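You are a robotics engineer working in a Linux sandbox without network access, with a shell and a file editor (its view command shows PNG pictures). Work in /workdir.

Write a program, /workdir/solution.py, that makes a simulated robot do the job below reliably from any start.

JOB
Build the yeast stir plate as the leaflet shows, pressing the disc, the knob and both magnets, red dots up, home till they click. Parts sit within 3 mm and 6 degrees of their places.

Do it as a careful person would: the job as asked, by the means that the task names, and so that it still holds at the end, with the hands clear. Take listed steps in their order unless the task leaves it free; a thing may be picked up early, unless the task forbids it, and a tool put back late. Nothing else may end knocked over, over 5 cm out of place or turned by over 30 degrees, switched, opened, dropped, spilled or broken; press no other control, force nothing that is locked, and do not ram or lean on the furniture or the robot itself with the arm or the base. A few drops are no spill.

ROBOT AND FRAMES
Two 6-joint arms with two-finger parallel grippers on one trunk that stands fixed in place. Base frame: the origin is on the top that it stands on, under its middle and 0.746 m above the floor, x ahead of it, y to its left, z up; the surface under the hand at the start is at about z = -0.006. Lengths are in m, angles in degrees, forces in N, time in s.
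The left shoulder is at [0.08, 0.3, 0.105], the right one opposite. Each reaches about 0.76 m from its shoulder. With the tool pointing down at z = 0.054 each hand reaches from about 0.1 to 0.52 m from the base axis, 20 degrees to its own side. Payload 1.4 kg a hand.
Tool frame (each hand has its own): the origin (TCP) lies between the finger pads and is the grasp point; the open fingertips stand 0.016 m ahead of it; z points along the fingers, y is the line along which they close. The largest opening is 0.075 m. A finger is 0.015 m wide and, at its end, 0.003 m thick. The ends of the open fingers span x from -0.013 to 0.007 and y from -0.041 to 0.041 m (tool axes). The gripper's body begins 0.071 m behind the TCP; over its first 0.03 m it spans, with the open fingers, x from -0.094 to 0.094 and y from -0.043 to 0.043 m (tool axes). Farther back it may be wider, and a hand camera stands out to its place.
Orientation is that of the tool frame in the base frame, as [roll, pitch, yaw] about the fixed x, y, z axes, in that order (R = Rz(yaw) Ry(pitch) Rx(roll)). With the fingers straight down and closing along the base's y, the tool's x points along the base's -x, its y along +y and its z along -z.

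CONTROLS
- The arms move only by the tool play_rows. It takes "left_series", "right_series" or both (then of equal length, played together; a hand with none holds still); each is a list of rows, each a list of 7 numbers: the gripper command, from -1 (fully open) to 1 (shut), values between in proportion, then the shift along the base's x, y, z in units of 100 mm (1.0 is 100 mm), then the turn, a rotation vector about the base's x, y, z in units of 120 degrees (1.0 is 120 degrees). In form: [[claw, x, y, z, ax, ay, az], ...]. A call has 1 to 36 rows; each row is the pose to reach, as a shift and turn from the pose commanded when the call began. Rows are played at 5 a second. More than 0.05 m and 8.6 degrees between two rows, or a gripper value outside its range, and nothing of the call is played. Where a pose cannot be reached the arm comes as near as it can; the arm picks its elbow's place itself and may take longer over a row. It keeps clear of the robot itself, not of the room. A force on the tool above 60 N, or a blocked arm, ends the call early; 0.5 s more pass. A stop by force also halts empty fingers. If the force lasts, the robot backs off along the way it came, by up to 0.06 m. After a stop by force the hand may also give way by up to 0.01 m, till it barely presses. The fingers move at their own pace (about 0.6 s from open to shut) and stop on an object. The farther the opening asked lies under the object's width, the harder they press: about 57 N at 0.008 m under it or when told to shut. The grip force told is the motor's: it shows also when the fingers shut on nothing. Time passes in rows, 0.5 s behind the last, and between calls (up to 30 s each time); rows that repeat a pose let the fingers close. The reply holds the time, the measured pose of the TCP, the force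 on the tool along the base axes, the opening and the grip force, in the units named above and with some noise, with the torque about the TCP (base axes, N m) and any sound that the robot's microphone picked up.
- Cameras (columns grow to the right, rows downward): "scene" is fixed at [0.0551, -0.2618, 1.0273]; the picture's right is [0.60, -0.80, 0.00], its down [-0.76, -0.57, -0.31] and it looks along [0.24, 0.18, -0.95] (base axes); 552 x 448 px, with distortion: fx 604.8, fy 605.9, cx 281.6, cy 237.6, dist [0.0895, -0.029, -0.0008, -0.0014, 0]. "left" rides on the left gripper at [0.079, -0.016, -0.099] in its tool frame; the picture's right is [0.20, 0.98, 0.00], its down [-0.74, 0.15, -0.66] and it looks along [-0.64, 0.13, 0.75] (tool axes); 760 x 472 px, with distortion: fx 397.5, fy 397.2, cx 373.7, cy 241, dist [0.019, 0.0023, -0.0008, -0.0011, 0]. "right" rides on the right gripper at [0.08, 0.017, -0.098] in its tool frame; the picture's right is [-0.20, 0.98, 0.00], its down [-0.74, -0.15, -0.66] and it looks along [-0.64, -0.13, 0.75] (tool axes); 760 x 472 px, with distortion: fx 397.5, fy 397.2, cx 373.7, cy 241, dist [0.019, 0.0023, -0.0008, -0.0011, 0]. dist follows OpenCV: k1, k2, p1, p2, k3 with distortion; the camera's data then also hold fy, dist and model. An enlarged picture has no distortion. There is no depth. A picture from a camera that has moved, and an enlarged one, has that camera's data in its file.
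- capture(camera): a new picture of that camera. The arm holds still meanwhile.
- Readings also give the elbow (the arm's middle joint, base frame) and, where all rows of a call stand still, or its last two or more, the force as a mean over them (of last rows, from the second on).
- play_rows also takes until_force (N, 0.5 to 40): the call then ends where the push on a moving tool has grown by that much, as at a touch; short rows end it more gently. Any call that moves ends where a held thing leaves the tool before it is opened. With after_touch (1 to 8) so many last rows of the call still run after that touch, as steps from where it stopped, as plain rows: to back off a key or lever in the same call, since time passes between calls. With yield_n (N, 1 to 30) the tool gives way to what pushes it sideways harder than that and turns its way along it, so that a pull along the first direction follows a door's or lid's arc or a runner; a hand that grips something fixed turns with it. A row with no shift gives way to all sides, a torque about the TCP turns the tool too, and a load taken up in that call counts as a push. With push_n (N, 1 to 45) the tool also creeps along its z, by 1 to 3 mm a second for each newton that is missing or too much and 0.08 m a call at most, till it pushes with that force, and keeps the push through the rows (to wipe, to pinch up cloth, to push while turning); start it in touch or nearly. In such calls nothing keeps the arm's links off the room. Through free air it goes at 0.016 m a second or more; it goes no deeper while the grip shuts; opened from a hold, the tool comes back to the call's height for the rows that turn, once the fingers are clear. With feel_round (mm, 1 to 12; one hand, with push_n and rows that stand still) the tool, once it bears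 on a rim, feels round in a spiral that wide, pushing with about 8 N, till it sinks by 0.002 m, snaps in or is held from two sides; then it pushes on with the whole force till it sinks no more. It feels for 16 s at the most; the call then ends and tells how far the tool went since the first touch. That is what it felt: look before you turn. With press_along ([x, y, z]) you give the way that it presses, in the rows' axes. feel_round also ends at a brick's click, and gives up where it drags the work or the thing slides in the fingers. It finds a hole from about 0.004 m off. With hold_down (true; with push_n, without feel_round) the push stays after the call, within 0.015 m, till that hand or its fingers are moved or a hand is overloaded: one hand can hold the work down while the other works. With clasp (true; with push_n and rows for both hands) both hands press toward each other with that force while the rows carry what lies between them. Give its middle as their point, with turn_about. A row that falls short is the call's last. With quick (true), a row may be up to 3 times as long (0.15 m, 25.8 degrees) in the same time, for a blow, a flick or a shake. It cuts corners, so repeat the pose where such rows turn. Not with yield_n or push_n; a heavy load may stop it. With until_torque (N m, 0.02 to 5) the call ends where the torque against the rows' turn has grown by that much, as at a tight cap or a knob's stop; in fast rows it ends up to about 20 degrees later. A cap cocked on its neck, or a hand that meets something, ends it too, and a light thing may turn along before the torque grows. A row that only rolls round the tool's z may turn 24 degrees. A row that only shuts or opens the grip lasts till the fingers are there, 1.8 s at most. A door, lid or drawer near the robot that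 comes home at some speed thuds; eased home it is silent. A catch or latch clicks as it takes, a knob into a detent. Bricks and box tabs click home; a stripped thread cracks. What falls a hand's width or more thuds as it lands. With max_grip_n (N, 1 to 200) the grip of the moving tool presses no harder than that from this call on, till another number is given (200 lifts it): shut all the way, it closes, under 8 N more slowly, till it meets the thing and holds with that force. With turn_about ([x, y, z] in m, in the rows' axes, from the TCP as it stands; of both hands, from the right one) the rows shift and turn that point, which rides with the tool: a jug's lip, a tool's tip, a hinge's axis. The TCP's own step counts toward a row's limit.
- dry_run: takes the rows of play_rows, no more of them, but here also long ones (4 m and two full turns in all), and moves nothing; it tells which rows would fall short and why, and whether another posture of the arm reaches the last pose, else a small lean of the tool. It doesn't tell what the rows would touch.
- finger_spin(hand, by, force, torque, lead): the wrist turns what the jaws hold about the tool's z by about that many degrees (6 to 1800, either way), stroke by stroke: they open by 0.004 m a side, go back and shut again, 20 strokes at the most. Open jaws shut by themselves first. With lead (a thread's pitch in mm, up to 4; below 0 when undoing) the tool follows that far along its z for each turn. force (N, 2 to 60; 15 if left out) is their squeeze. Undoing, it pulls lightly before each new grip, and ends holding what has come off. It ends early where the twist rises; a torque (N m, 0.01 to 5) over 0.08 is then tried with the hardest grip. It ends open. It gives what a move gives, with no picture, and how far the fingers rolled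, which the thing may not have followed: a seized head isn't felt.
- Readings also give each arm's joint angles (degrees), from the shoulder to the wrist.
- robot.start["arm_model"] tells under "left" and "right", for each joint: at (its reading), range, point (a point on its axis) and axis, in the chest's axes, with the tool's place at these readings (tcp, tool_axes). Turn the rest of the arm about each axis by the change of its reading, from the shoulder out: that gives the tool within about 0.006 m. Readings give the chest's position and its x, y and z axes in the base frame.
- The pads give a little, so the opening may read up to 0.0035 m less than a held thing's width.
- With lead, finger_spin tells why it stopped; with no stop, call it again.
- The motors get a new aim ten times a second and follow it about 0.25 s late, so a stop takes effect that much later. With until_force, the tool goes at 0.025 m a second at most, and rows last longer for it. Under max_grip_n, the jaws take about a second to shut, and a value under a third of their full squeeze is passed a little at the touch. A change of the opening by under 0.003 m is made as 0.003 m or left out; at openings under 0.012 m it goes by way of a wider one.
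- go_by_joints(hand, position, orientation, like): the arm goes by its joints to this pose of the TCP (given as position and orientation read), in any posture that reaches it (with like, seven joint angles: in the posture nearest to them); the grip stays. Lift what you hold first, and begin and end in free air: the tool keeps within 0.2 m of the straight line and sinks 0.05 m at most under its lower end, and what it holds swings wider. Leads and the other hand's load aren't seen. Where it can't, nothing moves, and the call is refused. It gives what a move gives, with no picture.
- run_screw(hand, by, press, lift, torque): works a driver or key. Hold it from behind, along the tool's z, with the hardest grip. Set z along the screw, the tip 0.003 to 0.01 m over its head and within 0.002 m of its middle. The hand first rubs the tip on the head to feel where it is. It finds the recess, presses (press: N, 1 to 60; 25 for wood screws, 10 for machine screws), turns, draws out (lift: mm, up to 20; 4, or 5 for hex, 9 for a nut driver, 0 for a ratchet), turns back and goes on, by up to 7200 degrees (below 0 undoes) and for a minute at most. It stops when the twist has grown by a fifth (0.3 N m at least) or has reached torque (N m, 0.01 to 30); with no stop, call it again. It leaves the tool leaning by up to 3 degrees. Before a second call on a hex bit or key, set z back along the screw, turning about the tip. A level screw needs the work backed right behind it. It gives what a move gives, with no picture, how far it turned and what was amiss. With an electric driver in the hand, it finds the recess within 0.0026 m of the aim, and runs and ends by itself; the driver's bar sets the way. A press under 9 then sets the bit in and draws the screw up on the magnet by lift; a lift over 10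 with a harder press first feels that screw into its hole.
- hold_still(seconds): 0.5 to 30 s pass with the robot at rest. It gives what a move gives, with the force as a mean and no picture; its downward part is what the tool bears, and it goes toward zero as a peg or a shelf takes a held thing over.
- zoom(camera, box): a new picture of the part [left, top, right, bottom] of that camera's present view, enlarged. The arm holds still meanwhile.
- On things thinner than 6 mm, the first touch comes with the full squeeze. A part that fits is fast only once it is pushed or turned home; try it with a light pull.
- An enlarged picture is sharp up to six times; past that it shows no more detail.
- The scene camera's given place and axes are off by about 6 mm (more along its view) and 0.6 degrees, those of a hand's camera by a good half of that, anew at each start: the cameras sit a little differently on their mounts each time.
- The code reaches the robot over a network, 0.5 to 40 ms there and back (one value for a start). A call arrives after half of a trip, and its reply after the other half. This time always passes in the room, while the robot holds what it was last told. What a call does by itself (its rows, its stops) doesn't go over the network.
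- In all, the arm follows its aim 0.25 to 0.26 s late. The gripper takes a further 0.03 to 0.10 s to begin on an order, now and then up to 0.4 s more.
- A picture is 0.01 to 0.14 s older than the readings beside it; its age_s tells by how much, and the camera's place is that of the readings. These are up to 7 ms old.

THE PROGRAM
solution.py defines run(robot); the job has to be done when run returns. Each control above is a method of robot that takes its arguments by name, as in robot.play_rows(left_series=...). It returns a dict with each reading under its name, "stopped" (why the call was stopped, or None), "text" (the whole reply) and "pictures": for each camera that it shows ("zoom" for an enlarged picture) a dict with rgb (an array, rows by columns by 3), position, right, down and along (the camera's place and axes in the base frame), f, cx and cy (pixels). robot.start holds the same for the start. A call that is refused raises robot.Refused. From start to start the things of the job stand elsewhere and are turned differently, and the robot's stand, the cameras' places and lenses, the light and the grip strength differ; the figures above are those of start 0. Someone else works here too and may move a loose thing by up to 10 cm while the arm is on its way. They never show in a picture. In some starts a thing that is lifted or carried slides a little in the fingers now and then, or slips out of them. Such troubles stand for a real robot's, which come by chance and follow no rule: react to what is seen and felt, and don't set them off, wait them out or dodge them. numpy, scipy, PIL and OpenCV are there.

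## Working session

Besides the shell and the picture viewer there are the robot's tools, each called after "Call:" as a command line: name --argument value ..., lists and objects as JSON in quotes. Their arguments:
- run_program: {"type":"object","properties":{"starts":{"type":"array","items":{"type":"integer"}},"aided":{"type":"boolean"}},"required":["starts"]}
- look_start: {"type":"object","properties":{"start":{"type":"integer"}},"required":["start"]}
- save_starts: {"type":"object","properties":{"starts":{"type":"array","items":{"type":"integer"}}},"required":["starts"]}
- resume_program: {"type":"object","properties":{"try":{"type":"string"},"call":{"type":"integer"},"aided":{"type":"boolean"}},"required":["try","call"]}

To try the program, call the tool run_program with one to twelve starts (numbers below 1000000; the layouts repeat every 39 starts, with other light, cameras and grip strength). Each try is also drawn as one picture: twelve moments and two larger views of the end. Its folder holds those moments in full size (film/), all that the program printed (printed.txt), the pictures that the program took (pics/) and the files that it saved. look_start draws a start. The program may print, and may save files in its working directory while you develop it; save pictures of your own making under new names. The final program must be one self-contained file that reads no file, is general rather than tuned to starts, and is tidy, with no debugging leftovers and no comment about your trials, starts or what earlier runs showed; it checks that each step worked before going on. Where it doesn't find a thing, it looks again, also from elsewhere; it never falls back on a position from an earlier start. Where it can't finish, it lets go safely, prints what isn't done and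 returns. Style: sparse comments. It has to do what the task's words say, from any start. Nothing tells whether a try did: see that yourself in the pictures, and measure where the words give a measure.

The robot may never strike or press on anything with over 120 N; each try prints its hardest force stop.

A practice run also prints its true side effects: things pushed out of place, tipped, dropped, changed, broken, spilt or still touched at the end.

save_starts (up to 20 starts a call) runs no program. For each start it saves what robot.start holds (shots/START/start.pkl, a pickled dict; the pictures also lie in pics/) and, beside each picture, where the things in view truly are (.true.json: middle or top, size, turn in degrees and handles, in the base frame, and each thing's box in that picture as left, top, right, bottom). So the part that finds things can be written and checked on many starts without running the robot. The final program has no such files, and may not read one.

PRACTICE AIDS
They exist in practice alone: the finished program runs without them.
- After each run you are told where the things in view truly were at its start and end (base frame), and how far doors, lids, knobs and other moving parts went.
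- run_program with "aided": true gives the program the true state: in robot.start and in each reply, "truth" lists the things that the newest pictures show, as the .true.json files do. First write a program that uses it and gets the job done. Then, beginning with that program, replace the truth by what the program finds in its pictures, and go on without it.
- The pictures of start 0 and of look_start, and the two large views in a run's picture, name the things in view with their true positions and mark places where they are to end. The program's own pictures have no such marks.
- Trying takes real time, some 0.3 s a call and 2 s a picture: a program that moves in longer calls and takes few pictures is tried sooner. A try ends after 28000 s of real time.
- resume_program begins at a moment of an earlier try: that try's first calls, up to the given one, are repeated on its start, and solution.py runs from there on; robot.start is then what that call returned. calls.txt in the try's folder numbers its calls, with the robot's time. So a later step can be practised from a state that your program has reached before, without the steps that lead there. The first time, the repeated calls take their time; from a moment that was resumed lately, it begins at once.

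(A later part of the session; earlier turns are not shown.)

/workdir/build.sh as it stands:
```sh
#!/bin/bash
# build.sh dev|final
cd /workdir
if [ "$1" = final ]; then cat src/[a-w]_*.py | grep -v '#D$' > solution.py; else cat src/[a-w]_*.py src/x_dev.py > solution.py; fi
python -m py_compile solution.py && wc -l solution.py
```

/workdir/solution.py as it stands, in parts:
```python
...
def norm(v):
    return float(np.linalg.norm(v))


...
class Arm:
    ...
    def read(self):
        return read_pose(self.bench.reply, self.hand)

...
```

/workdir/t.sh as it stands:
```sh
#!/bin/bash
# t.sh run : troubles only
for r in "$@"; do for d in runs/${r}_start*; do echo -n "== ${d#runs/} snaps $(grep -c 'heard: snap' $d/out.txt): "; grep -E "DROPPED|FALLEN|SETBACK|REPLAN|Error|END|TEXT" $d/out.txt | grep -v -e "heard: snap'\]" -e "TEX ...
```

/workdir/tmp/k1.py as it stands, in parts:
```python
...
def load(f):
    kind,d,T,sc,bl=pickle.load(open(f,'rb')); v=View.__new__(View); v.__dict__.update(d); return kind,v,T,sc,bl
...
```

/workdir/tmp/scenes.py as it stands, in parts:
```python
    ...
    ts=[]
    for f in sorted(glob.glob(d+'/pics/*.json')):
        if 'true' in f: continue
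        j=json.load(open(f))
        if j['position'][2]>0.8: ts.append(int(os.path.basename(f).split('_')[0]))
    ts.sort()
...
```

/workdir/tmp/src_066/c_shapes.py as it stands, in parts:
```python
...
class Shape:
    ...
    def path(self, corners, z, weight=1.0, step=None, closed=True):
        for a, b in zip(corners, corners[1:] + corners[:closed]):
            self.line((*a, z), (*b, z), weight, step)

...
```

Call:
run_program --starts '[2027,2028,2029,2030,2031,2032,2033,2034,2035,2036,2037,2038]' --aided true

```text
start 2027: the program ran to its end; ended at 599 s after 542 calls; force stops 0; side effects: none; picture: runs/071_start2027/film.png
truly, at the start (base frame, m): stir plate case middle [0.282, -0.13, 0.017], turned -95.0 degrees; speed board middle [0.288, 0.056, 0.016], turned -69.0 degrees; fan middle [0.328, 0.216, 0.005], turned -44.0 degrees; stir plate top middle [0.302, -0.367, 0.003], turned -79.0 degrees; magnet disc middle [0.111, 0.057, -0.001], turned 91.0 degrees; magnet middle [0.454, -0.202, -0.001], turned 125.0 degrees; magnet middle [0.324, -0.034, -0.001], turned -21.0 degrees; speed knob middle [0.175, -0.244, 0.003], turned -45.0 degrees; leaflet middle [0.602, -0.193, 0.128], turned -100.0 degrees; slotted block middle [0.288, 0.056, 0.001], turned -69.0 degrees; dried wort tub middle [0.766, 0.507, 0.067], turned -99.0 degrees
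truly, at the end (base frame, m): stir plate case middle [0.282, -0.13, 0.017], turned -95.0 degrees; speed board middle [0.351, -0.136, 0.016], turned -95.0 degrees; fan middle [0.306, -0.132, 0.014], turned -95.0 degrees; stir plate top middle [0.306, -0.131, 0.045], turned -5.0 degrees; magnet middle [0.307, -0.118, 0.033], turned -14.0 degrees; magnet middle [0.305, -0.145, 0.033], turned 24.0 degrees; speed knob middle [0.219, -0.124, 0.032], turned 125.0 degrees; slotted block middle [0.287, 0.056, 0.001], turned -69.0 degrees; leaflet middle [0.602, -0.193, 0.128], turned -100.0 degrees
The stir plate is built.

start 2028: the program ran to its end; ended at 605 s after 545 calls; force stops 0; side effects: none; picture: runs/071_start2028/film.png
truly, at the start (base frame, m): stir plate case middle [0.297, -0.174, 0.019], turned -79.0 degrees; speed board middle [0.218, 0.037, 0.018], turned -109.0 degrees; fan middle [0.259, -0.06, 0.006], turned -34.0 degrees; stir plate top middle [0.401, -0.325, 0.004], turned -22.0 degrees; magnet disc middle [0.35, 0.171, 0.0], turned 162.0 degrees; magnet middle [0.419, -0.136, 0.0], turned 3.0 degrees; magnet middle [0.368, -0.002, 0.0], turned -71.0 degrees; speed knob middle [0.372, -0.46, 0.004], turned 28.0 degrees; leaflet middle [0.576, -0.078, 0.118], turned -86.0 degrees; dried wort tub middle [0.578, 0.565, 0.064], turned -83.0 degrees; slotted block middle [0.218, 0.037, 0.002], turned -109.0 degrees
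truly, at the end (base frame, m): stir plate case middle [0.297, -0.174, 0.019], turned -79.0 degrees; speed board middle [0.365, -0.161, 0.018], turned 102.0 degrees; fan middle [0.321, -0.17, 0.015], turned -169.0 degrees; stir plate top middle [0.321, -0.168, 0.047], turned -169.0 degrees; magnet middle [0.324, -0.183, 0.035], turned 3.0 degrees; magnet middle [0.319, -0.156, 0.035], turned 100.0 degrees; speed knob middle [0.233, -0.186, 0.033], turned -89.0 degrees; slotted block middle [0.218, 0.036, 0.002], turned -110.0 degrees; dried wort tub middle [0.578, 0.565, 0.064], turned -83.0 degrees
The stir plate is built.

start 2029: the program ran to its end; ended at 630 s after 563 calls; force stops 0; side effects: none; picture: runs/071_start2029/film.png
truly, at the start (base frame, m): stir plate case middle [0.284, -0.153, 0.017], turned -71.0 degrees; speed board middle [0.296, 0.041, 0.016], turned -96.0 degrees; fan middle [0.184, 0.002, 0.004], turned -22.0 degrees; stir plate top middle [0.434, -0.43, 0.002], turned 99.0 degrees; magnet disc middle [0.408, 0.11, -0.002], turned 103.0 degrees; magnet middle [0.429, -0.246, -0.002], turned 72.0 degrees; magnet middle [0.316, 0.168, -0.002], turned -145.0 degrees; speed knob middle [0.32, -0.362, 0.002], turned 84.0 degrees; slotted block middle [0.296, 0.041, 0.0], turned -96.0 degrees; leaflet middle [0.633, -0.005, 0.128], turned -82.0 degrees; dried wort tub middle [0.605, 0.632, 0.072], turned -84.0 degrees
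truly, at the end (base frame, m): stir plate case middle [0.284, -0.153, 0.017], turned -71.0 degrees; speed board middle [0.353, -0.131, 0.016], turned -71.0 degrees; fan middle [0.309, -0.144, 0.014], turned 19.0 degrees; stir plate top middle [0.308, -0.145, 0.046], turned 109.0 degrees; magnet disc middle [0.309, -0.144, 0.026], turned 109.0 degrees; magnet middle [0.313, -0.158, 0.034], turned 110.0 degrees; speed knob middle [0.221, -0.174, 0.032], turned 2.0 degrees; slotted block middle [0.295, 0.041, 0.0], turned -96.0 degrees
The stir plate is built.

start 2030: the program ran to its end; ended at 667 s after 586 calls; force stops 0; side effects: none; picture: runs/071_start2030/film.png
truly, at the start (base frame, m): stir plate case middle [0.228, -0.035, 0.018], turned 138.0 degrees; speed board middle [0.409, 0.071, 0.017], turned -87.0 degrees; fan middle [0.427, -0.13, 0.005], turned 1.0 degrees; stir plate top middle [0.197, -0.263, 0.004], turned -174.0 degrees; magnet disc middle [0.183, 0.168, 0.0], turned 77.0 degrees; magnet middle [0.115, 0.2, 0.0], turned -170.0 degrees; magnet middle [0.312, 0.22, 0.0], turned -87.0 degrees; speed knob middle [0.399, -0.285, 0.003], turned 144.0 degrees; slotted block middle [0.409, 0.071, 0.002], turned -87.0 degrees; leaflet middle [0.64, 0.009, 0.122], turned -90.0 degrees
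truly, at the end (base frame, m): stir plate case middle [0.228, -0.036, 0.018], turned 138.0 degrees; stir plate top middle [0.212, -0.053, 0.045], turned 47.0 degrees; magnet middle [0.202, -0.044, 0.034], turned -64.0 degrees; speed knob middle [0.271, 0.011, 0.032], turned -109.0 degrees; slotted block middle [0.41, 0.071, 0.002], turned -86.0 degrees
The stir plate is built.

start 2031: the program ran to its end; ended at 604 s after 541 calls; force stops 0; side effects: none; picture: runs/071_start2031/film.png
truly, at the start (base frame, m): stir plate case middle [0.178, -0.021, 0.023], turned 101.0 degrees; speed board middle [0.32, 0.152, 0.022], turned -53.0 degrees; fan middle [0.241, 0.294, 0.009], turned -84.0 degrees; stir plate top middle [0.24, -0.249, 0.008], turned -1.0 degrees; magnet disc middle [0.405, 0.35, 0.003], turned -96.0 degrees; magnet middle [0.425, -0.035, 0.003], turned -151.0 degrees; magnet middle [0.393, 0.135, 0.003], turned -41.0 degrees; speed knob middle [0.357, -0.213, 0.007], turned 109.0 degrees; slotted block middle [0.32, 0.152, 0.006], turned -53.0 degrees; leaflet middle [0.625, -0.039, 0.127], turned -87.0 degrees
truly, at the end (base frame, m): stir plate case middle [0.247, -0.069, 0.023], turned 101.0 degrees; speed board middle [0.174, -0.084, 0.022], turned -79.0 degrees; fan middle [0.222, -0.074, 0.02], turned 11.0 degrees; stir plate top middle [0.222, -0.074, 0.054], turned 101.0 degrees; magnet disc middle [0.222, -0.074, 0.033], turned -79.0 degrees; magnet middle [0.225, -0.089, 0.041], turned -6.0 degrees; speed knob middle [0.316, -0.056, 0.039], turned -159.0 degrees; slotted block middle [0.32, 0.152, 0.006], turned -53.0 degrees
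The stir plate is built.

start 2032: the program ran to its end; ended at 534 s after 543 calls; force stops 0; side effects: none; picture: runs/071_start2032/film.png
truly, at the start (base frame, m): stir plate case middle [0.282, -0.18, 0.019], turned 35.0 degrees; speed board middle [0.372, 0.045, 0.018], turned -96.0 degrees; fan middle [0.454, -0.047, 0.006], turned -112.0 degrees; stir plate top middle [0.375, -0.409, 0.005], turned 31.0 degrees; magnet disc middle [0.245, 0.153, 0.001], turned 1.0 degrees; magnet middle [0.301, -0.048, 0.001], turned -10.0 degrees; magnet middle [0.474, 0.108, 0.001], turned -32.0 degrees; speed knob middle [0.434, -0.164, 0.004], turned 118.0 degrees; slotted block middle [0.372, 0.045, 0.003], turned -96.0 degrees; leaflet middle [0.621, -0.111, 0.118], turned -88.0 degrees
truly, at the end (base frame, m): stir plate case middle [0.28, -0.18, 0.019], turned 36.0 degrees; speed board middle [0.24, -0.123, 0.018], turned -144.0 degrees; fan middle [0.266, -0.159, 0.016], turned -144.0 degrees; stir plate top middle [0.266, -0.16, 0.047], turned 36.0 degrees; magnet middle [0.254, -0.167, 0.036], turned -55.0 degrees; speed knob middle [0.318, -0.232, 0.034], turned 162.0 degrees; slotted block middle [0.371, 0.045, 0.003], turned -96.0 degrees
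The stir plate is built.

start 2033: the program ran to its end; ended at 681 s after 599 calls; force stops 0; side effects: none; picture: runs/071_start2033/film.png
truly, at the start (base frame, m): stir plate case middle [0.28, -0.171, 0.022], turned 71.0 degrees; speed board middle [0.422, -0.084, 0.021], turned -84.0 degrees; fan middle [0.371, 0.203, 0.01], turned 97.0 degrees; stir plate top middle [0.312, -0.447, 0.008], turned -92.0 degrees; magnet disc middle [0.248, 0.108, 0.004], turned -104.0 degrees; magnet middle [0.169, 0.044, 0.004], turned 148.0 degrees; speed knob middle [0.426, -0.453, 0.007], turned -99.0 degrees; slotted block middle [0.422, -0.084, 0.006], turned -84.0 degrees; leaflet middle [0.611, -0.081, 0.137], turned -98.0 degrees; dried wort tub middle [0.717, 0.506, 0.07], turned -92.0 degrees
truly, at the end (base frame, m): stir plate case middle [0.277, -0.167, 0.022], turned 71.0 degrees; speed board middle [0.212, -0.145, 0.021], turned -109.0 degrees; fan middle [0.255, -0.159, 0.019], turned 161.0 degrees; stir plate top middle [0.254, -0.16, 0.05], turned -19.0 degrees; magnet disc middle [0.255, -0.159, 0.031], turned -109.0 degrees; magnet middle [0.251, -0.172, 0.038], turned 26.0 degrees; magnet middle [0.26, -0.146, 0.038], turned -175.0 degrees; speed knob middle [0.337, -0.188, 0.036], turned -114.0 degrees; slotted block middle [0.421, -0.084, 0.006], turned -84.0 degrees
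The stir plate is built.

start 2034: the program ran to its end; ended at 703 s after 653 calls; force stops 0; side effects: none; picture: runs/071_start2034/film.png
truly, at the start (base frame, m): stir plate case middle [0.452, -0.162, 0.014], turned 152.0 degrees; speed board middle [0.374, 0.064, 0.014], turned -43.0 degrees; fan middle [0.173, 0.022, 0.002], turned -131.0 degrees; stir plate top middle [0.59, 0.017, 0.0], turned 98.0 degrees; magnet disc middle [0.287, -0.029, -0.004], turned 35.0 degrees; magnet middle [0.243, 0.12, -0.004], turned 143.0 degrees; magnet middle [0.314, -0.094, -0.004], turned 87.0 degrees; speed knob middle [0.784, -0.123, 0.0], turned -27.0 degrees; leaflet middle [0.51, 0.273, 0.118], turned -22.0 degrees; slotted block middle [0.374, 0.064, -0.002], turned -43.0 degrees
truly, at the end (base frame, m): stir plate case middle [0.452, -0.161, 0.014], turned 152.0 degrees; speed board middle [0.42, -0.221, 0.014], turned -28.0 degrees; stir plate top middle [0.442, -0.182, 0.042], turned 62.0 degrees; magnet disc middle [0.442, -0.183, 0.023], turned 153.0 degrees; magnet middle [0.454, -0.189, 0.031], turned 151.0 degrees; speed knob middle [0.482, -0.105, 0.029], turned 119.0 degrees; leaflet middle [0.51, 0.273, 0.118], turned -22.0 degrees; slotted block middle [0.374, 0.064, -0.002], turned -43.0 degrees
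The stir plate is built.

start 2035: the program ran to its end; ended at 717 s after 633 calls; force stops 0; side effects: none; picture: runs/071_start2035/film.png
truly, at the start (base frame, m): stir plate case middle [0.287, 0.04, 0.025], turned 87.0 degrees; speed board middle [0.287, 0.214, 0.024], turned -57.0 degrees; fan middle [0.384, 0.33, 0.011], turned 158.0 degrees; stir plate top middle [0.497, -0.321, 0.01], turned 10.0 degrees; magnet disc middle [0.235, 0.348, 0.006], turned -170.0 degrees; magnet middle [0.11, 0.054, 0.005], turned 74.0 degrees; magnet middle [0.348, 0.253, 0.005], turned 113.0 degrees; speed knob middle [0.391, -0.071, 0.009], turned 143.0 degrees; slotted block middle [0.287, 0.214, 0.008], turned -57.0 degrees; leaflet middle [0.628, 0.094, 0.131], turned -72.0 degrees
truly, at the end (base frame, m): stir plate case middle [0.287, 0.04, 0.025], turned 87.0 degrees; speed board middle [0.215, 0.043, 0.024], turned -93.0 degrees; stir plate top middle [0.262, 0.041, 0.054], turned 87.0 degrees; magnet middle [0.263, 0.056, 0.041], turned 88.0 degrees; speed knob middle [0.354, 0.037, 0.04], turned -176.0 degrees; slotted block middle [0.287, 0.214, 0.008], turned -57.0 degrees
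The stir plate is built.

start 2036: the program ran to its end; ended at 667 s after 616 calls; force stops 0; side effects: none; picture: runs/071_start2036/film.png
truly, at the start (base frame, m): stir plate case middle [0.441, 0.363, 0.022], turned 45.0 degrees; speed board middle [0.606, 0.175, 0.021], turned -164.0 degrees; fan middle [0.624, 0.427, 0.008], turned -103.0 degrees; stir plate top middle [0.223, 0.167, 0.006], turned 166.0 degrees; magnet disc middle [0.437, 0.106, 0.002], turned -130.0 degrees; magnet middle [0.574, 0.231, 0.002], turned 53.0 degrees; magnet middle [0.526, 0.191, 0.002], turned -139.0 degrees; speed knob middle [0.392, 0.182, 0.006], turned -151.0 degrees; slotted block middle [0.606, 0.175, 0.004], turned -164.0 degrees; leaflet middle [0.559, -0.109, 0.128], turned -143.0 degrees
truly, at the end (base frame, m): stir plate case middle [0.441, 0.363, 0.022], turned 45.0 degrees; speed board middle [0.39, 0.416, 0.021], turned -135.0 degrees; fan middle [0.423, 0.381, 0.018], turned -135.0 degrees; stir plate top middle [0.423, 0.382, 0.052], turned -136.0 degrees; magnet disc middle [0.423, 0.381, 0.031], turned -135.0 degrees; magnet middle [0.413, 0.371, 0.039], turned -74.0 degrees; speed knob middle [0.49, 0.314, 0.037], turned -107.0 degrees; leaflet middle [0.559, -0.109, 0.128], turned -143.0 degrees
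The stir plate is built.

start 2037: the program ran to its end; ended at 728 s after 677 calls; force stops 0; side effects: none; picture: runs/071_start2037/film.png
truly, at the start (base frame, m): stir plate case middle [0.442, -0.117, 0.02], turned -59.0 degrees; speed board middle [0.267, -0.164, 0.019], turned -58.0 degrees; fan middle [0.293, 0.008, 0.007], turned -44.0 degrees; stir plate top middle [0.454, -0.377, 0.006], turned -25.0 degrees; magnet disc middle [0.202, 0.05, 0.002], turned 147.0 degrees; magnet middle [0.166, -0.028, 0.002], turned 178.0 degrees; magnet middle [0.324, 0.1, 0.002], turned 76.0 degrees; speed knob middle [0.593, -0.252, 0.005], turned -26.0 degrees; slotted block middle [0.267, -0.164, 0.004], turned -58.0 degrees; leaflet middle [0.549, 0.096, 0.131], turned -36.0 degrees; dried wort tub middle [0.135, 0.569, 0.071], turned -45.0 degrees
truly, at the end (base frame, m): stir plate case middle [0.401, -0.128, 0.02], turned -79.0 degrees; speed board middle [0.466, -0.115, 0.019], turned 102.0 degrees; fan middle [0.424, -0.123, 0.017], turned -169.0 degrees; stir plate top middle [0.424, -0.123, 0.046], turned -168.0 degrees; speed knob middle [0.34, -0.14, 0.033], turned 33.0 degrees; slotted block middle [0.266, -0.165, 0.004], turned -59.0 degrees; leaflet middle [0.549, 0.096, 0.131], turned -36.0 degrees
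The stir plate is built.

start 2038: the program ran to its end; ended at 655 s after 616 calls; force stops 0; side effects: none; picture: runs/071_start2038/film.png
truly, at the start (base frame, m): stir plate case middle [0.266, -0.135, 0.024], turned -99.0 degrees; speed board middle [0.222, 0.004, 0.023], turned -81.0 degrees; fan middle [0.166, 0.237, 0.01], turned 76.0 degrees; stir plate top middle [0.27, -0.362, 0.009], turned 105.0 degrees; magnet disc middle [0.194, 0.133, 0.005], turned 163.0 degrees; magnet middle [0.397, 0.008, 0.005], turned -14.0 degrees; magnet middle [0.291, 0.045, 0.005], turned 53.0 degrees; speed knob middle [0.337, -0.518, 0.008], turned -118.0 degrees; leaflet middle [0.593, -0.16, 0.134], turned -77.0 degrees; slotted block middle [0.222, 0.004, 0.007], turned -81.0 degrees; dried wort tub middle [0.597, 0.592, 0.071], turned -87.0 degrees
truly, at the end (base frame, m): stir plate case middle [0.265, -0.133, 0.024], turned -99.0 degrees; speed board middle [0.337, -0.145, 0.023], turned -99.0 degrees; stir plate top middle [0.29, -0.137, 0.053], turned 171.0 degrees; magnet middle [0.293, -0.123, 0.041], turned 140.0 degrees; speed knob middle [0.198, -0.123, 0.039], turned 131.0 degrees; dried wort tub middle [0.597, 0.592, 0.071], turned -87.0 degrees; slotted block middle [0.222, 0.005, 0.007], turned -82.0 degrees
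The stir plate is built.
```

```bash
cd /workdir && ./build.sh final && cmp solution.py tmp/final_067.py && echo "final restored"; C=110 ./t.sh 071; for s in $(seq 2027 2038); do echo -n "$s: calls $(wc -l < runs/070_start$s/calls.txt) vs $(wc -l < runs/071_start$s/calls.txt); "; done
```

```text
2853 solution.py
final restored
== 071_start2027 snaps 4: 542 END cpu 52.115;
== 071_start2028 snaps 4: 386 SB top ?;545 END cpu 56.263;
== 071_start2029 snaps 4: 213 SB magnet is not in fingers;336 RP magnet ?;563 END cpu 58.767;
== 071_start2030 snaps 4: 209 RP magnet ?;299 TEXT ["left OOR: row 13 (row 13: arm would meet robot's body; short by 0.02 m and 0.0 degrees)"];300 SB arm cannot go that way;586 END cpu 57.778;
== 071_start2031 snaps 4: 41 SB case ?;541 END cpu 55.319;
== 071_start2032 snaps 4: 543 END cpu 47.746;
== 071_start2033 snaps 4: 214 RP magnet has moved;216 RP magnet has moved;322 RP no red dot is to be seen;336 RP magnet ?;342 RP no red dot is to be seen;599 END cpu 74.781;
== 071_start2034 snaps 4: 653 END cpu 53.566;
== 071_start2035 snaps 4: 350 RP magnet has moved;352 RP magnet has moved;633 END cpu 61.653;
== 071_start2036 snaps 4: 616 END cpu 52.908;
== 071_start2037 snaps 4: 148 SB fan ?;437 RP no red dot is to be seen;677 END cpu 69.298;
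== 071_start2038 snaps 4: 616 END cpu 54.158;
2027: calls 638 vs 542; 2028: calls 525 vs 545; 2029: calls 555 vs 563; 2030: calls 713 vs 586; 2031: calls 653 vs 541; 2032: calls 580 vs 543; 2033: calls 587 vs 599; 2034: calls 615 vs 653; 2035: calls 638 vs 633; 2036: calls 607 vs 616; 2037: calls 628 vs 677; 2038: calls 618 vs 616; 
```

```bash
cd /workdir && cat > tmp/around.py <<'EOF'
import glob, json, os, sys, cv2, numpy as np
rows=[]
for d in sys.argv[2:]:
    d='runs/'+d
    fs=sorted([f for f in glob.glob(d+'/pics/*.json') if 'true' not in f], key=lambda f:int(os.path.basename(f).split('_')[0]))
    n=[int(os.path.basename(f).split('_')[0]) for f in fs]
    sc=[json.load(open(f))['position'][2]>0.8 for f in fs]
    firsts=[i for i in range(1,len(fs)) if sc[i] and (not sc[i-1] or n[i]-n[i-1]>3) and n[i]>30][:-1]
    for i in firsts:
        row=[]
        for k in range(i-6,i+1):
            im=cv2.imread(fs[k][:-4]+'png'); h,w=im.shape[:2]; s=250/max(h,w)
            im=cv2.resize(im,None,fx=s,fy=s,interpolation=cv2.INTER_AREA); im=(255*(im/255.)**0.7).astype(np.uint8)
            t=np.zeros((250,250,3),np.uint8); t[:im.shape[0],:im.shape[1]]=im[:250,:250]
            cv2.putText(t,d[-4:]+' '+str(n[k]),(3,16),0,0.5,(0,255,255),1,cv2.LINE_AA); row.append(t)
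        rows.append(np.hstack(row))
cv2.imwrite(sys.argv[1],np.vstack(rows))
EOF
python tmp/around.py tmp/a1.jpg 070_start2029 070_start2030 070_start2032; python tmp/around.py tmp/a2.jpg 070_start2035 070_start2037 070_start2038; ls runs/070_start2033 runs/070_start2033/pics | head; df -h /workdir | tail -1
```

```text
runs/070_start2033:
calls.txt
film
film.png
pics
printed.txt
solution.py

runs/070_start2033/pics:
000_left.json
/dev/vda        252G   27G   55G  34% /
```

View /workdir/tmp/a1.jpg

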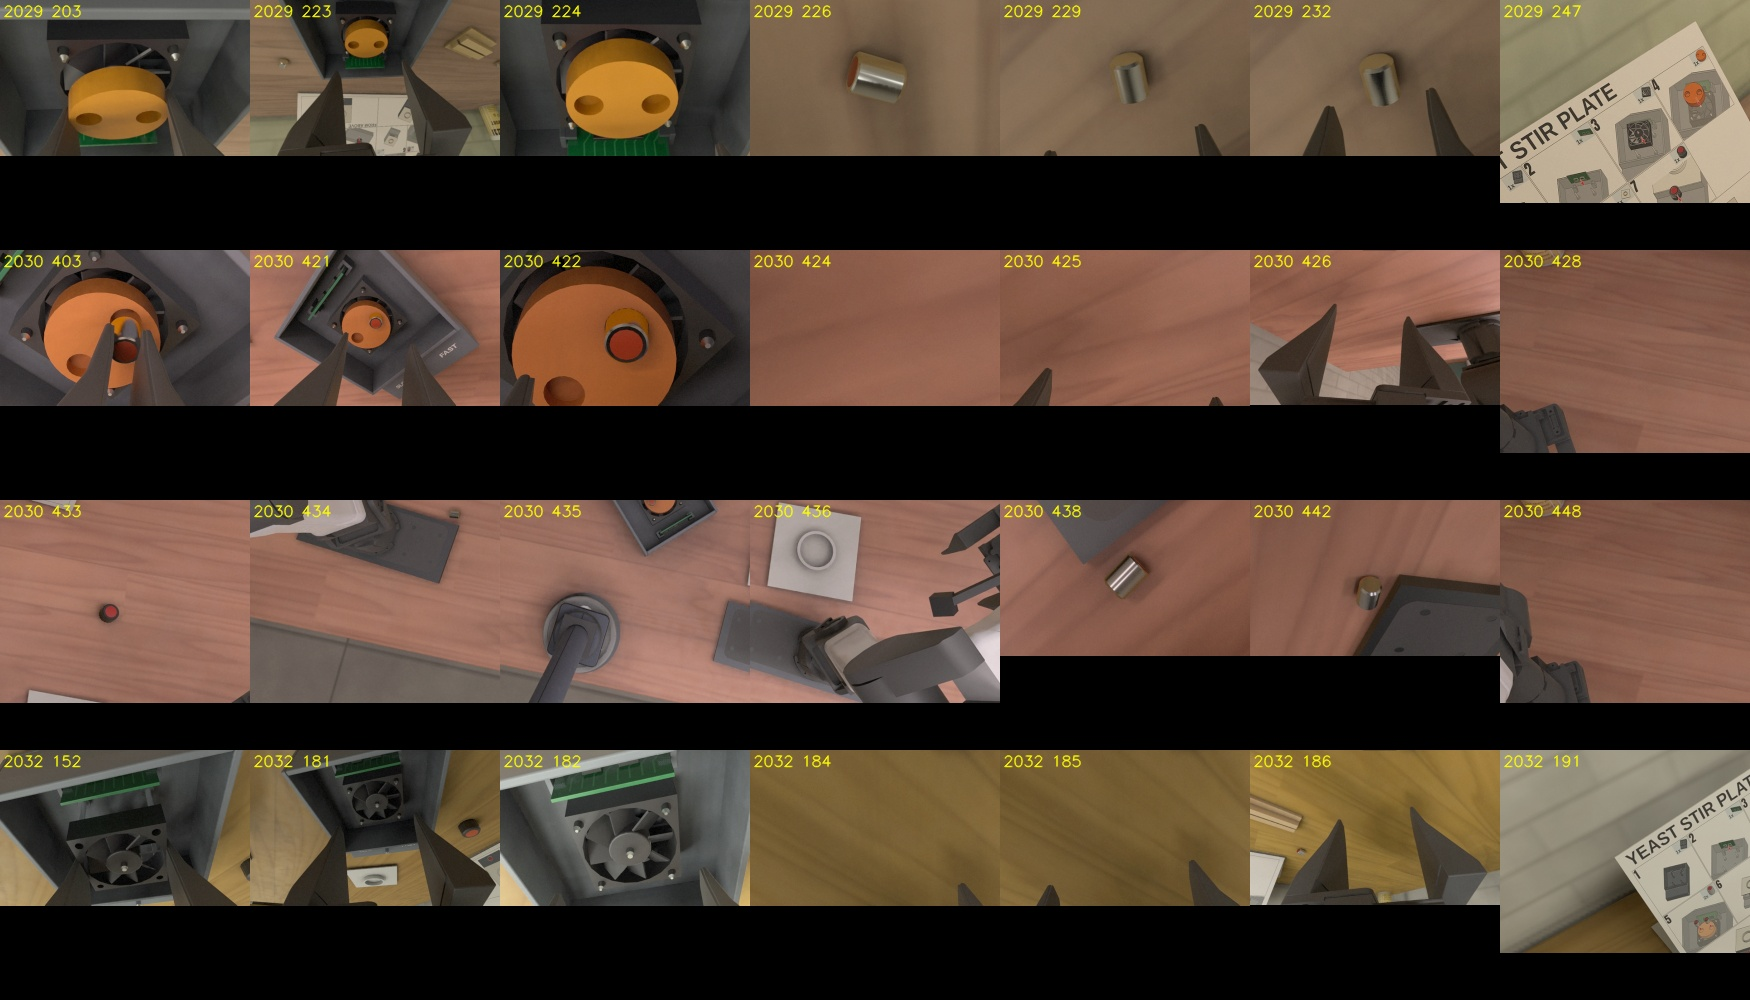

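View /workdir/tmp/a2.jpg

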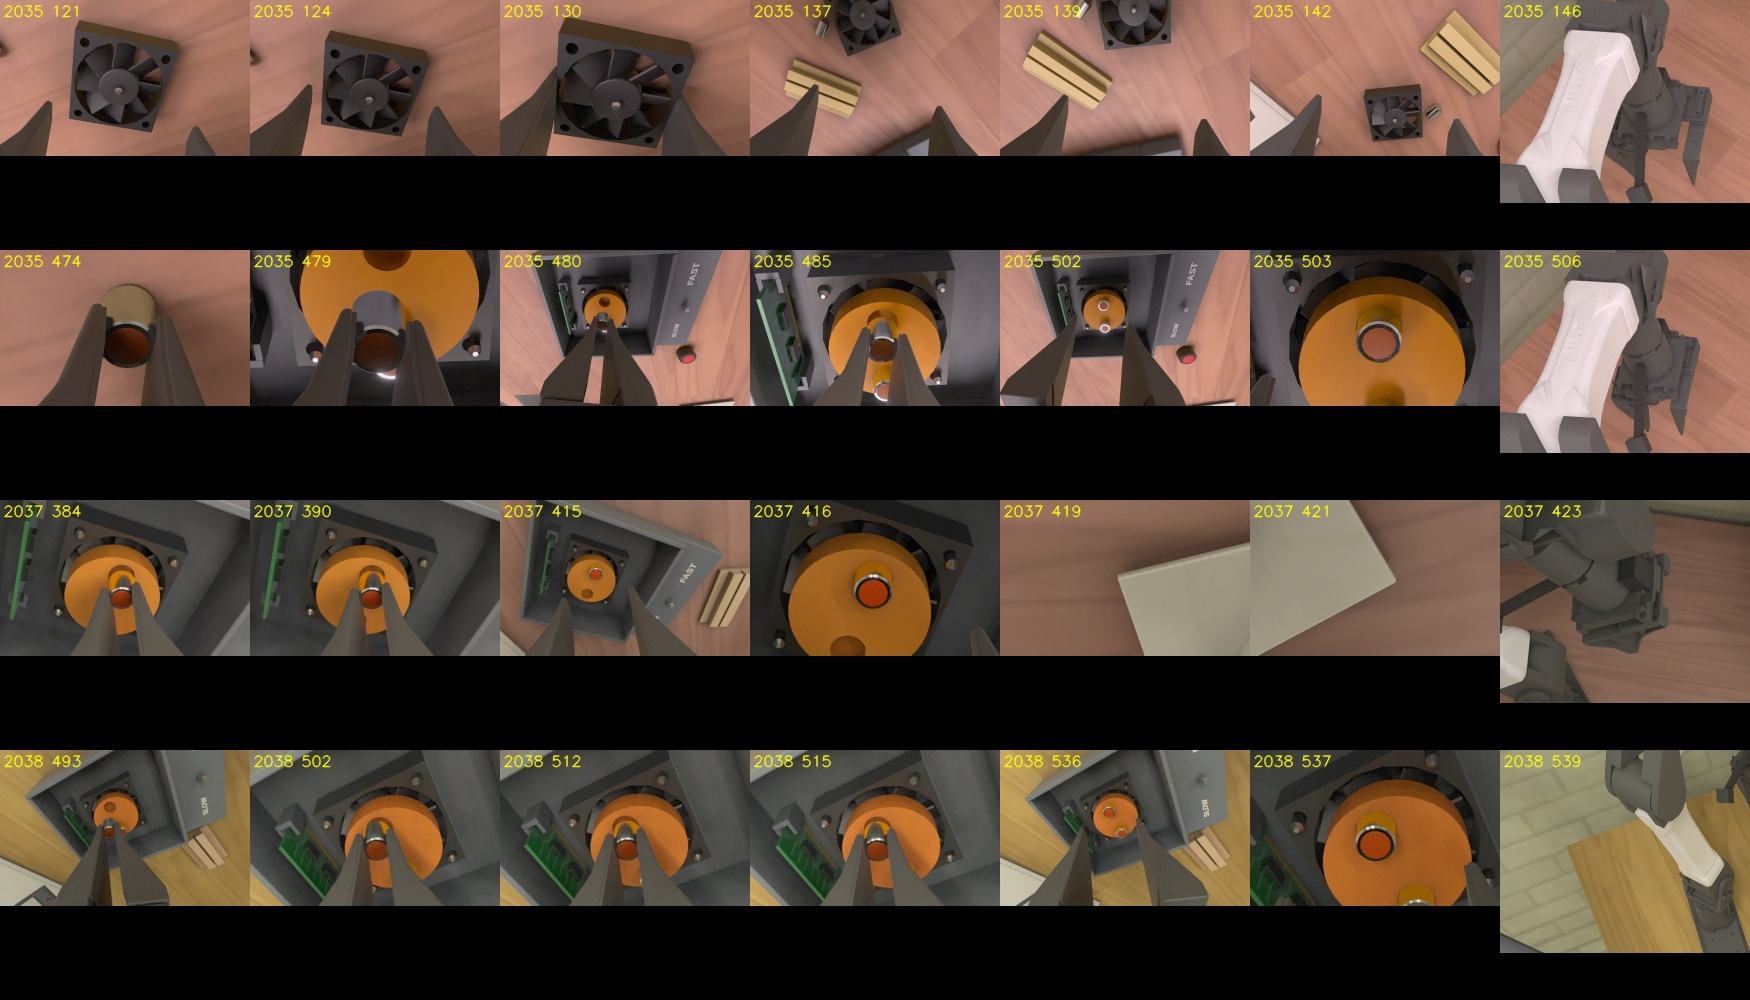

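Call:
run_program --starts '[3001,3005,3009,3013,3017,3021,3025,3029,3033,3037]' --aided false

```text
start 3001: the program ran to its end; ended at 575 s after 536 calls; force stops 0; side effects: none; picture: runs/072_start3001/film.png
truly, at the start (base frame, m): stir plate case middle [0.289, -0.062, 0.019], turned -83.0 degrees; speed board middle [0.427, 0.092, 0.018], turned -61.0 degrees; fan middle [0.114, -0.013, 0.007], turned -43.0 degrees; stir plate top middle [0.353, -0.242, 0.005], turned -84.0 degrees; magnet disc middle [0.216, 0.087, 0.001], turned 11.0 degrees; magnet middle [0.223, 0.24, 0.001], turned 26.0 degrees; magnet middle [0.314, 0.077, 0.001], turned 63.0 degrees; speed knob middle [0.516, -0.327, 0.005], turned 29.0 degrees; slotted block middle [0.427, 0.092, 0.003], turned -61.0 degrees; leaflet middle [0.644, -0.098, 0.135], turned -83.0 degrees; dried wort tub middle [0.575, 0.702, 0.072], turned -81.0 degrees
truly, at the end (base frame, m): stir plate case middle [0.289, -0.062, 0.019], turned -83.0 degrees; speed board middle [0.355, -0.053, 0.018], turned -83.0 degrees; stir plate top middle [0.311, -0.059, 0.046], turned -83.0 degrees; magnet middle [0.309, -0.045, 0.035], turned -145.0 degrees; speed knob middle [0.227, -0.069, 0.033], turned -57.0 degrees; slotted block middle [0.427, 0.092, 0.003], turned -61.0 degrees
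The stir plate is built.

start 3005: the program ran to its end; ended at 667 s after 606 calls; force stops 0; side effects: none; picture: runs/072_start3005/film.png
truly, at the start (base frame, m): stir plate case middle [0.228, -0.035, 0.018], turned 138.0 degrees; speed board middle [0.409, 0.071, 0.017], turned -87.0 degrees; fan middle [0.427, -0.13, 0.005], turned 1.0 degrees; stir plate top middle [0.197, -0.263, 0.004], turned -174.0 degrees; magnet disc middle [0.183, 0.168, 0.0], turned 77.0 degrees; magnet middle [0.115, 0.2, 0.0], turned -170.0 degrees; magnet middle [0.312, 0.22, 0.0], turned -87.0 degrees; speed knob middle [0.399, -0.285, 0.003], turned 144.0 degrees; slotted block middle [0.409, 0.071, 0.002], turned -87.0 degrees; leaflet middle [0.64, 0.009, 0.122], turned -90.0 degrees
truly, at the end (base frame, m): stir plate case middle [0.228, -0.035, 0.018], turned 138.0 degrees; stir plate top middle [0.213, -0.053, 0.045], turned 48.0 degrees; speed knob middle [0.271, 0.012, 0.032], turned -99.0 degrees; slotted block middle [0.409, 0.07, 0.002], turned -87.0 degrees
The stir plate is built.

start 3009: the program ran to its end; ended at 664 s after 630 calls; force stops 0; side effects: none; picture: runs/072_start3009/film.png
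truly, at the start (base frame, m): stir plate case middle [0.452, -0.162, 0.014], turned 152.0 degrees; speed board middle [0.374, 0.064, 0.014], turned -43.0 degrees; fan middle [0.173, 0.022, 0.002], turned -131.0 degrees; stir plate top middle [0.59, 0.017, 0.0], turned 98.0 degrees; magnet disc middle [0.287, -0.029, -0.004], turned 35.0 degrees; magnet middle [0.243, 0.12, -0.004], turned 143.0 degrees; magnet middle [0.314, -0.094, -0.004], turned 87.0 degrees; speed knob middle [0.784, -0.123, 0.0], turned -27.0 degrees; leaflet middle [0.51, 0.273, 0.118], turned -22.0 degrees; slotted block middle [0.374, 0.064, -0.002], turned -43.0 degrees
truly, at the end (base frame, m): stir plate case middle [0.452, -0.162, 0.014], turned 152.0 degrees; speed board middle [0.42, -0.222, 0.014], turned -28.0 degrees; stir plate top middle [0.441, -0.182, 0.042], turned 62.0 degrees; magnet disc middle [0.441, -0.184, 0.023], turned 152.0 degrees; magnet middle [0.453, -0.19, 0.031], turned 151.0 degrees; speed knob middle [0.482, -0.105, 0.029], turned 122.0 degrees; leaflet middle [0.51, 0.273, 0.118], turned -22.0 degrees; slotted block middle [0.374, 0.064, -0.002], turned -44.0 degrees
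The stir plate is built.

start 3013: the program ran to its end; ended at 748 s after 654 calls; force stops 0; side effects: none; picture: runs/072_start3013/film.png
truly, at the start (base frame, m): stir plate case middle [0.266, -0.135, 0.024], turned -99.0 degrees; speed board middle [0.222, 0.004, 0.023], turned -81.0 degrees; fan middle [0.166, 0.237, 0.01], turned 76.0 degrees; stir plate top middle [0.27, -0.362, 0.009], turned 105.0 degrees; magnet disc middle [0.194, 0.133, 0.005], turned 163.0 degrees; magnet middle [0.397, 0.008, 0.005], turned -14.0 degrees; magnet middle [0.291, 0.045, 0.005], turned 53.0 degrees; speed knob middle [0.337, -0.518, 0.008], turned -118.0 degrees; leaflet middle [0.593, -0.16, 0.134], turned -77.0 degrees; slotted block middle [0.222, 0.004, 0.007], turned -81.0 degrees; dried wort tub middle [0.597, 0.592, 0.071], turned -87.0 degrees
truly, at the end (base frame, m): stir plate case middle [0.266, -0.134, 0.024], turned -99.0 degrees; speed board middle [0.338, -0.146, 0.023], turned -99.0 degrees; stir plate top middle [0.291, -0.138, 0.053], turned 171.0 degrees; magnet middle [0.294, -0.124, 0.041], turned -129.0 degrees; speed knob middle [0.199, -0.124, 0.039], turned 137.0 degrees; slotted block middle [0.222, 0.004, 0.007], turned -82.0 degrees
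The stir plate is built.

start 3017: the program ran to its end; ended at 679 s after 611 calls; force stops 0; side effects: none; picture: runs/072_start3017/film.png
truly, at the start (base frame, m): stir plate case middle [0.169, -0.1, 0.019], turned -74.0 degrees; speed board middle [0.366, -0.083, 0.018], turned -117.0 degrees; fan middle [0.157, 0.057, 0.006], turned -149.0 degrees; stir plate top middle [0.242, -0.333, 0.004], turned -12.0 degrees; magnet disc middle [0.369, 0.082, 0.0], turned -70.0 degrees; magnet middle [0.457, -0.042, 0.0], turned 95.0 degrees; magnet middle [0.277, 0.135, 0.0], turned -15.0 degrees; speed knob middle [0.251, -0.462, 0.004], turned -173.0 degrees; leaflet middle [0.577, -0.25, 0.131], turned -110.0 degrees; slotted block middle [0.366, -0.083, 0.002], turned -117.0 degrees; dried wort tub middle [0.797, 0.409, 0.065], turned -104.0 degrees
truly, at the end (base frame, m): stir plate case middle [0.169, -0.1, 0.019], turned -74.0 degrees; speed board middle [0.237, -0.082, 0.018], turned -74.0 degrees; stir plate top middle [0.192, -0.094, 0.047], turned 106.0 degrees; speed knob middle [0.106, -0.118, 0.033], turned -6.0 degrees; slotted block middle [0.366, -0.083, 0.002], turned -117.0 degrees; leaflet middle [0.577, -0.25, 0.131], turned -110.0 degrees
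The stir plate is built.

start 3021: the program ran to its end; ended at 721 s after 671 calls; force stops 0; side effects: none; picture: runs/072_start3021/film.png
truly, at the start (base frame, m): stir plate case middle [0.489, 0.08, 0.02], turned 10.0 degrees; speed board middle [0.342, 0.041, 0.019], turned -16.0 degrees; fan middle [0.31, -0.095, 0.006], turned -117.0 degrees; stir plate top middle [0.68, -0.094, 0.004], turned 77.0 degrees; magnet disc middle [0.225, 0.118, 0.0], turned -31.0 degrees; magnet middle [0.471, -0.059, 0.0], turned 7.0 degrees; magnet middle [0.215, -0.12, 0.0], turned 106.0 degrees; speed knob middle [0.727, 0.043, 0.003], turned -145.0 degrees; slotted block middle [0.342, 0.041, 0.002], turned -16.0 degrees; leaflet middle [0.576, 0.346, 0.117], turned 1.0 degrees
truly, at the end (base frame, m): stir plate case middle [0.406, 0.141, 0.02], turned 70.0 degrees; speed board middle [0.335, 0.167, 0.019], turned -110.0 degrees; fan middle [0.381, 0.151, 0.016], turned -110.0 degrees; stir plate top middle [0.381, 0.15, 0.05], turned 160.0 degrees; magnet middle [0.376, 0.136, 0.037], turned 81.0 degrees; magnet middle [0.385, 0.165, 0.037], turned 9.0 degrees; speed knob middle [0.472, 0.117, 0.035], turned -27.0 degrees; slotted block middle [0.342, 0.041, 0.002], turned -16.0 degrees; leaflet middle [0.576, 0.346, 0.117], turned 1.0 degrees
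The stir plate is built.

start 3025: the program ran to its end; ended at 606 s after 589 calls; force stops 0; side effects: none; picture: runs/072_start3025/film.png
truly, at the start (base frame, m): stir plate case middle [0.321, -0.171, 0.021], turned -52.0 degrees; speed board middle [0.194, -0.013, 0.02], turned -52.0 degrees; fan middle [0.29, 0.176, 0.006], turned -154.0 degrees; stir plate top middle [0.425, -0.405, 0.005], turned -178.0 degrees; magnet disc middle [0.298, 0.024, 0.0], turned 106.0 degrees; magnet middle [0.16, -0.183, 0.0], turned -85.0 degrees; magnet middle [0.191, -0.098, 0.0], turned 15.0 degrees; leaflet middle [0.567, -0.008, 0.122], turned -37.0 degrees; slotted block middle [0.194, -0.013, 0.002], turned -52.0 degrees
truly, at the end (base frame, m): stir plate case middle [0.321, -0.171, 0.021], turned -52.0 degrees; stir plate top middle [0.342, -0.155, 0.052], turned -141.0 degrees; speed knob middle [0.265, -0.216, 0.037], turned 127.0 degrees; slotted block middle [0.195, -0.013, 0.002], turned -52.0 degrees
The stir plate is built.

start 3029: the program ran to its end; ended at 806 s after 672 calls; force stops 0; side effects: none; picture: runs/072_start3029/film.png
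truly, at the start (base frame, m): stir plate case middle [0.199, -0.053, 0.014], turned -74.0 degrees; speed board middle [0.287, 0.134, 0.013], turned -101.0 degrees; fan middle [0.084, 0.144, 0.001], turned -144.0 degrees; stir plate top middle [0.283, -0.249, 0.0], turned -179.0 degrees; magnet disc middle [0.28, 0.283, -0.004], turned -24.0 degrees; magnet middle [0.436, 0.06, -0.004], turned -139.0 degrees; magnet middle [0.35, 0.05, -0.004], turned 178.0 degrees; speed knob middle [0.314, -0.35, -0.001], turned -107.0 degrees; slotted block middle [0.287, 0.134, -0.002], turned -101.0 degrees; leaflet middle [0.609, -0.187, 0.124], turned -95.0 degrees; dried wort tub middle [0.759, 0.546, 0.064], turned -99.0 degrees
truly, at the end (base frame, m): stir plate case middle [0.199, -0.053, 0.014], turned -74.0 degrees; speed board middle [0.264, -0.034, 0.013], turned 105.0 degrees; fan middle [0.221, -0.046, 0.011], turned -74.0 degrees; stir plate top middle [0.221, -0.046, 0.041], turned -164.0 degrees; magnet disc middle [0.221, -0.046, 0.022], turned -74.0 degrees; speed knob middle [0.138, -0.07, 0.028], turned -179.0 degrees; slotted block middle [0.286, 0.135, -0.002], turned -101.0 degrees
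The stir plate is built.

start 3033: the program ran to its end; ended at 605 s after 582 calls; force stops 0; side effects: none; picture: runs/072_start3033/film.png
truly, at the start (base frame, m): stir plate case middle [0.234, -0.146, 0.022], turned 173.0 degrees; speed board middle [0.33, 0.019, 0.021], turned -62.0 degrees; fan middle [0.4, 0.141, 0.008], turned -14.0 degrees; stir plate top middle [0.392, -0.43, 0.006], turned -4.0 degrees; magnet disc middle [0.231, 0.096, 0.002], turned 0.0 degrees; magnet middle [0.357, -0.249, 0.002], turned -96.0 degrees; magnet middle [0.255, 0.033, 0.002], turned 41.0 degrees; speed knob middle [0.206, -0.433, 0.006], turned -54.0 degrees; leaflet middle [0.599, -0.242, 0.137], turned -95.0 degrees; slotted block middle [0.33, 0.019, 0.004], turned -62.0 degrees; dried wort tub middle [0.702, 0.506, 0.075], turned -94.0 degrees
truly, at the end (base frame, m): stir plate case middle [0.234, -0.146, 0.022], turned 172.0 degrees; speed board middle [0.223, -0.218, 0.021], turned -8.0 degrees; fan middle [0.23, -0.172, 0.018], turned -98.0 degrees; stir plate top middle [0.231, -0.171, 0.051], turned -97.0 degrees; magnet middle [0.245, -0.174, 0.039], turned 14.0 degrees; speed knob middle [0.243, -0.079, 0.037], turned 120.0 degrees; leaflet middle [0.599, -0.242, 0.137], turned -95.0 degrees; slotted block middle [0.33, 0.019, 0.004], turned -62.0 degrees
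The stir plate is built.

start 3037: the program ran to its end; ended at 712 s after 680 calls; force stops 0; side effects: none; picture: runs/072_start3037/film.png
truly, at the start (base frame, m): stir plate case middle [0.213, -0.056, 0.02], turned -109.0 degrees; speed board middle [0.354, -0.067, 0.019], turned -113.0 degrees; fan middle [0.333, 0.116, 0.007], turned 36.0 degrees; stir plate top middle [0.208, -0.304, 0.005], turned -22.0 degrees; magnet disc middle [0.387, 0.251, 0.001], turned 130.0 degrees; magnet middle [0.374, 0.03, 0.001], turned -44.0 degrees; magnet middle [0.413, 0.002, 0.001], turned 103.0 degrees; speed knob middle [0.431, -0.279, 0.005], turned 60.0 degrees; slotted block middle [0.354, -0.067, 0.003], turned -113.0 degrees; leaflet middle [0.622, -0.04, 0.118], turned -90.0 degrees
truly, at the end (base frame, m): stir plate case middle [0.213, -0.056, 0.02], turned -109.0 degrees; speed board middle [0.279, -0.08, 0.019], turned -109.0 degrees; fan middle [0.236, -0.064, 0.017], turned -20.0 degrees; stir plate top middle [0.236, -0.064, 0.049], turned 161.0 degrees; magnet middle [0.24, -0.051, 0.037], turned -48.0 degrees; magnet middle [0.231, -0.078, 0.037], turned 71.0 degrees; speed knob middle [0.15, -0.034, 0.035], turned -130.0 degrees; slotted block middle [0.354, -0.067, 0.003], turned -113.0 degrees
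The stir plate is built.
```

```bash
cd /workdir && python - <<'EOF'
import re
s=open('tmp/around.py').read()
s=s.replace("sc=[json.load(open(f))['position'][2]>0.8 for f in fs]","p0=np.array(json.load(open(d+'/pics/000_scene.json'))['position']); sc=[np.linalg.norm(json.load(open(f))['position']-p0)<0.03 for f in fs]")
s=s.replace("250/max(h,w)","210/max(h,w)").replace("np.zeros((250,250,3),np.uint8); t[:im.shape[0],:im.shape[1]]=im[:250,:250]","np.zeros((134,210,3),np.uint8); im=im[:132,:210]; t[:im.shape[0],:im.shape[1]]=im").replace("range(i-6,i+1)","range(i-7,i)")
open('tmp/around.py','w').write(s)
EOF
cd runs; A=$(ls -d 072_start* 070_start2033 070_start2034 070_start2036 069_start*); B=$(ls -d 067_start*); C=$(ls -d 068_start*); cd ..; python tmp/around.py tmp/a1.jpg $A; python tmp/around.py tmp/a2.jpg $B; python tmp/around.py tmp/a3.jpg $C; cmp solution.py tmp/final_067.py && echo same
```

```text
same
```

View /workdir/tmp/a1.jpg

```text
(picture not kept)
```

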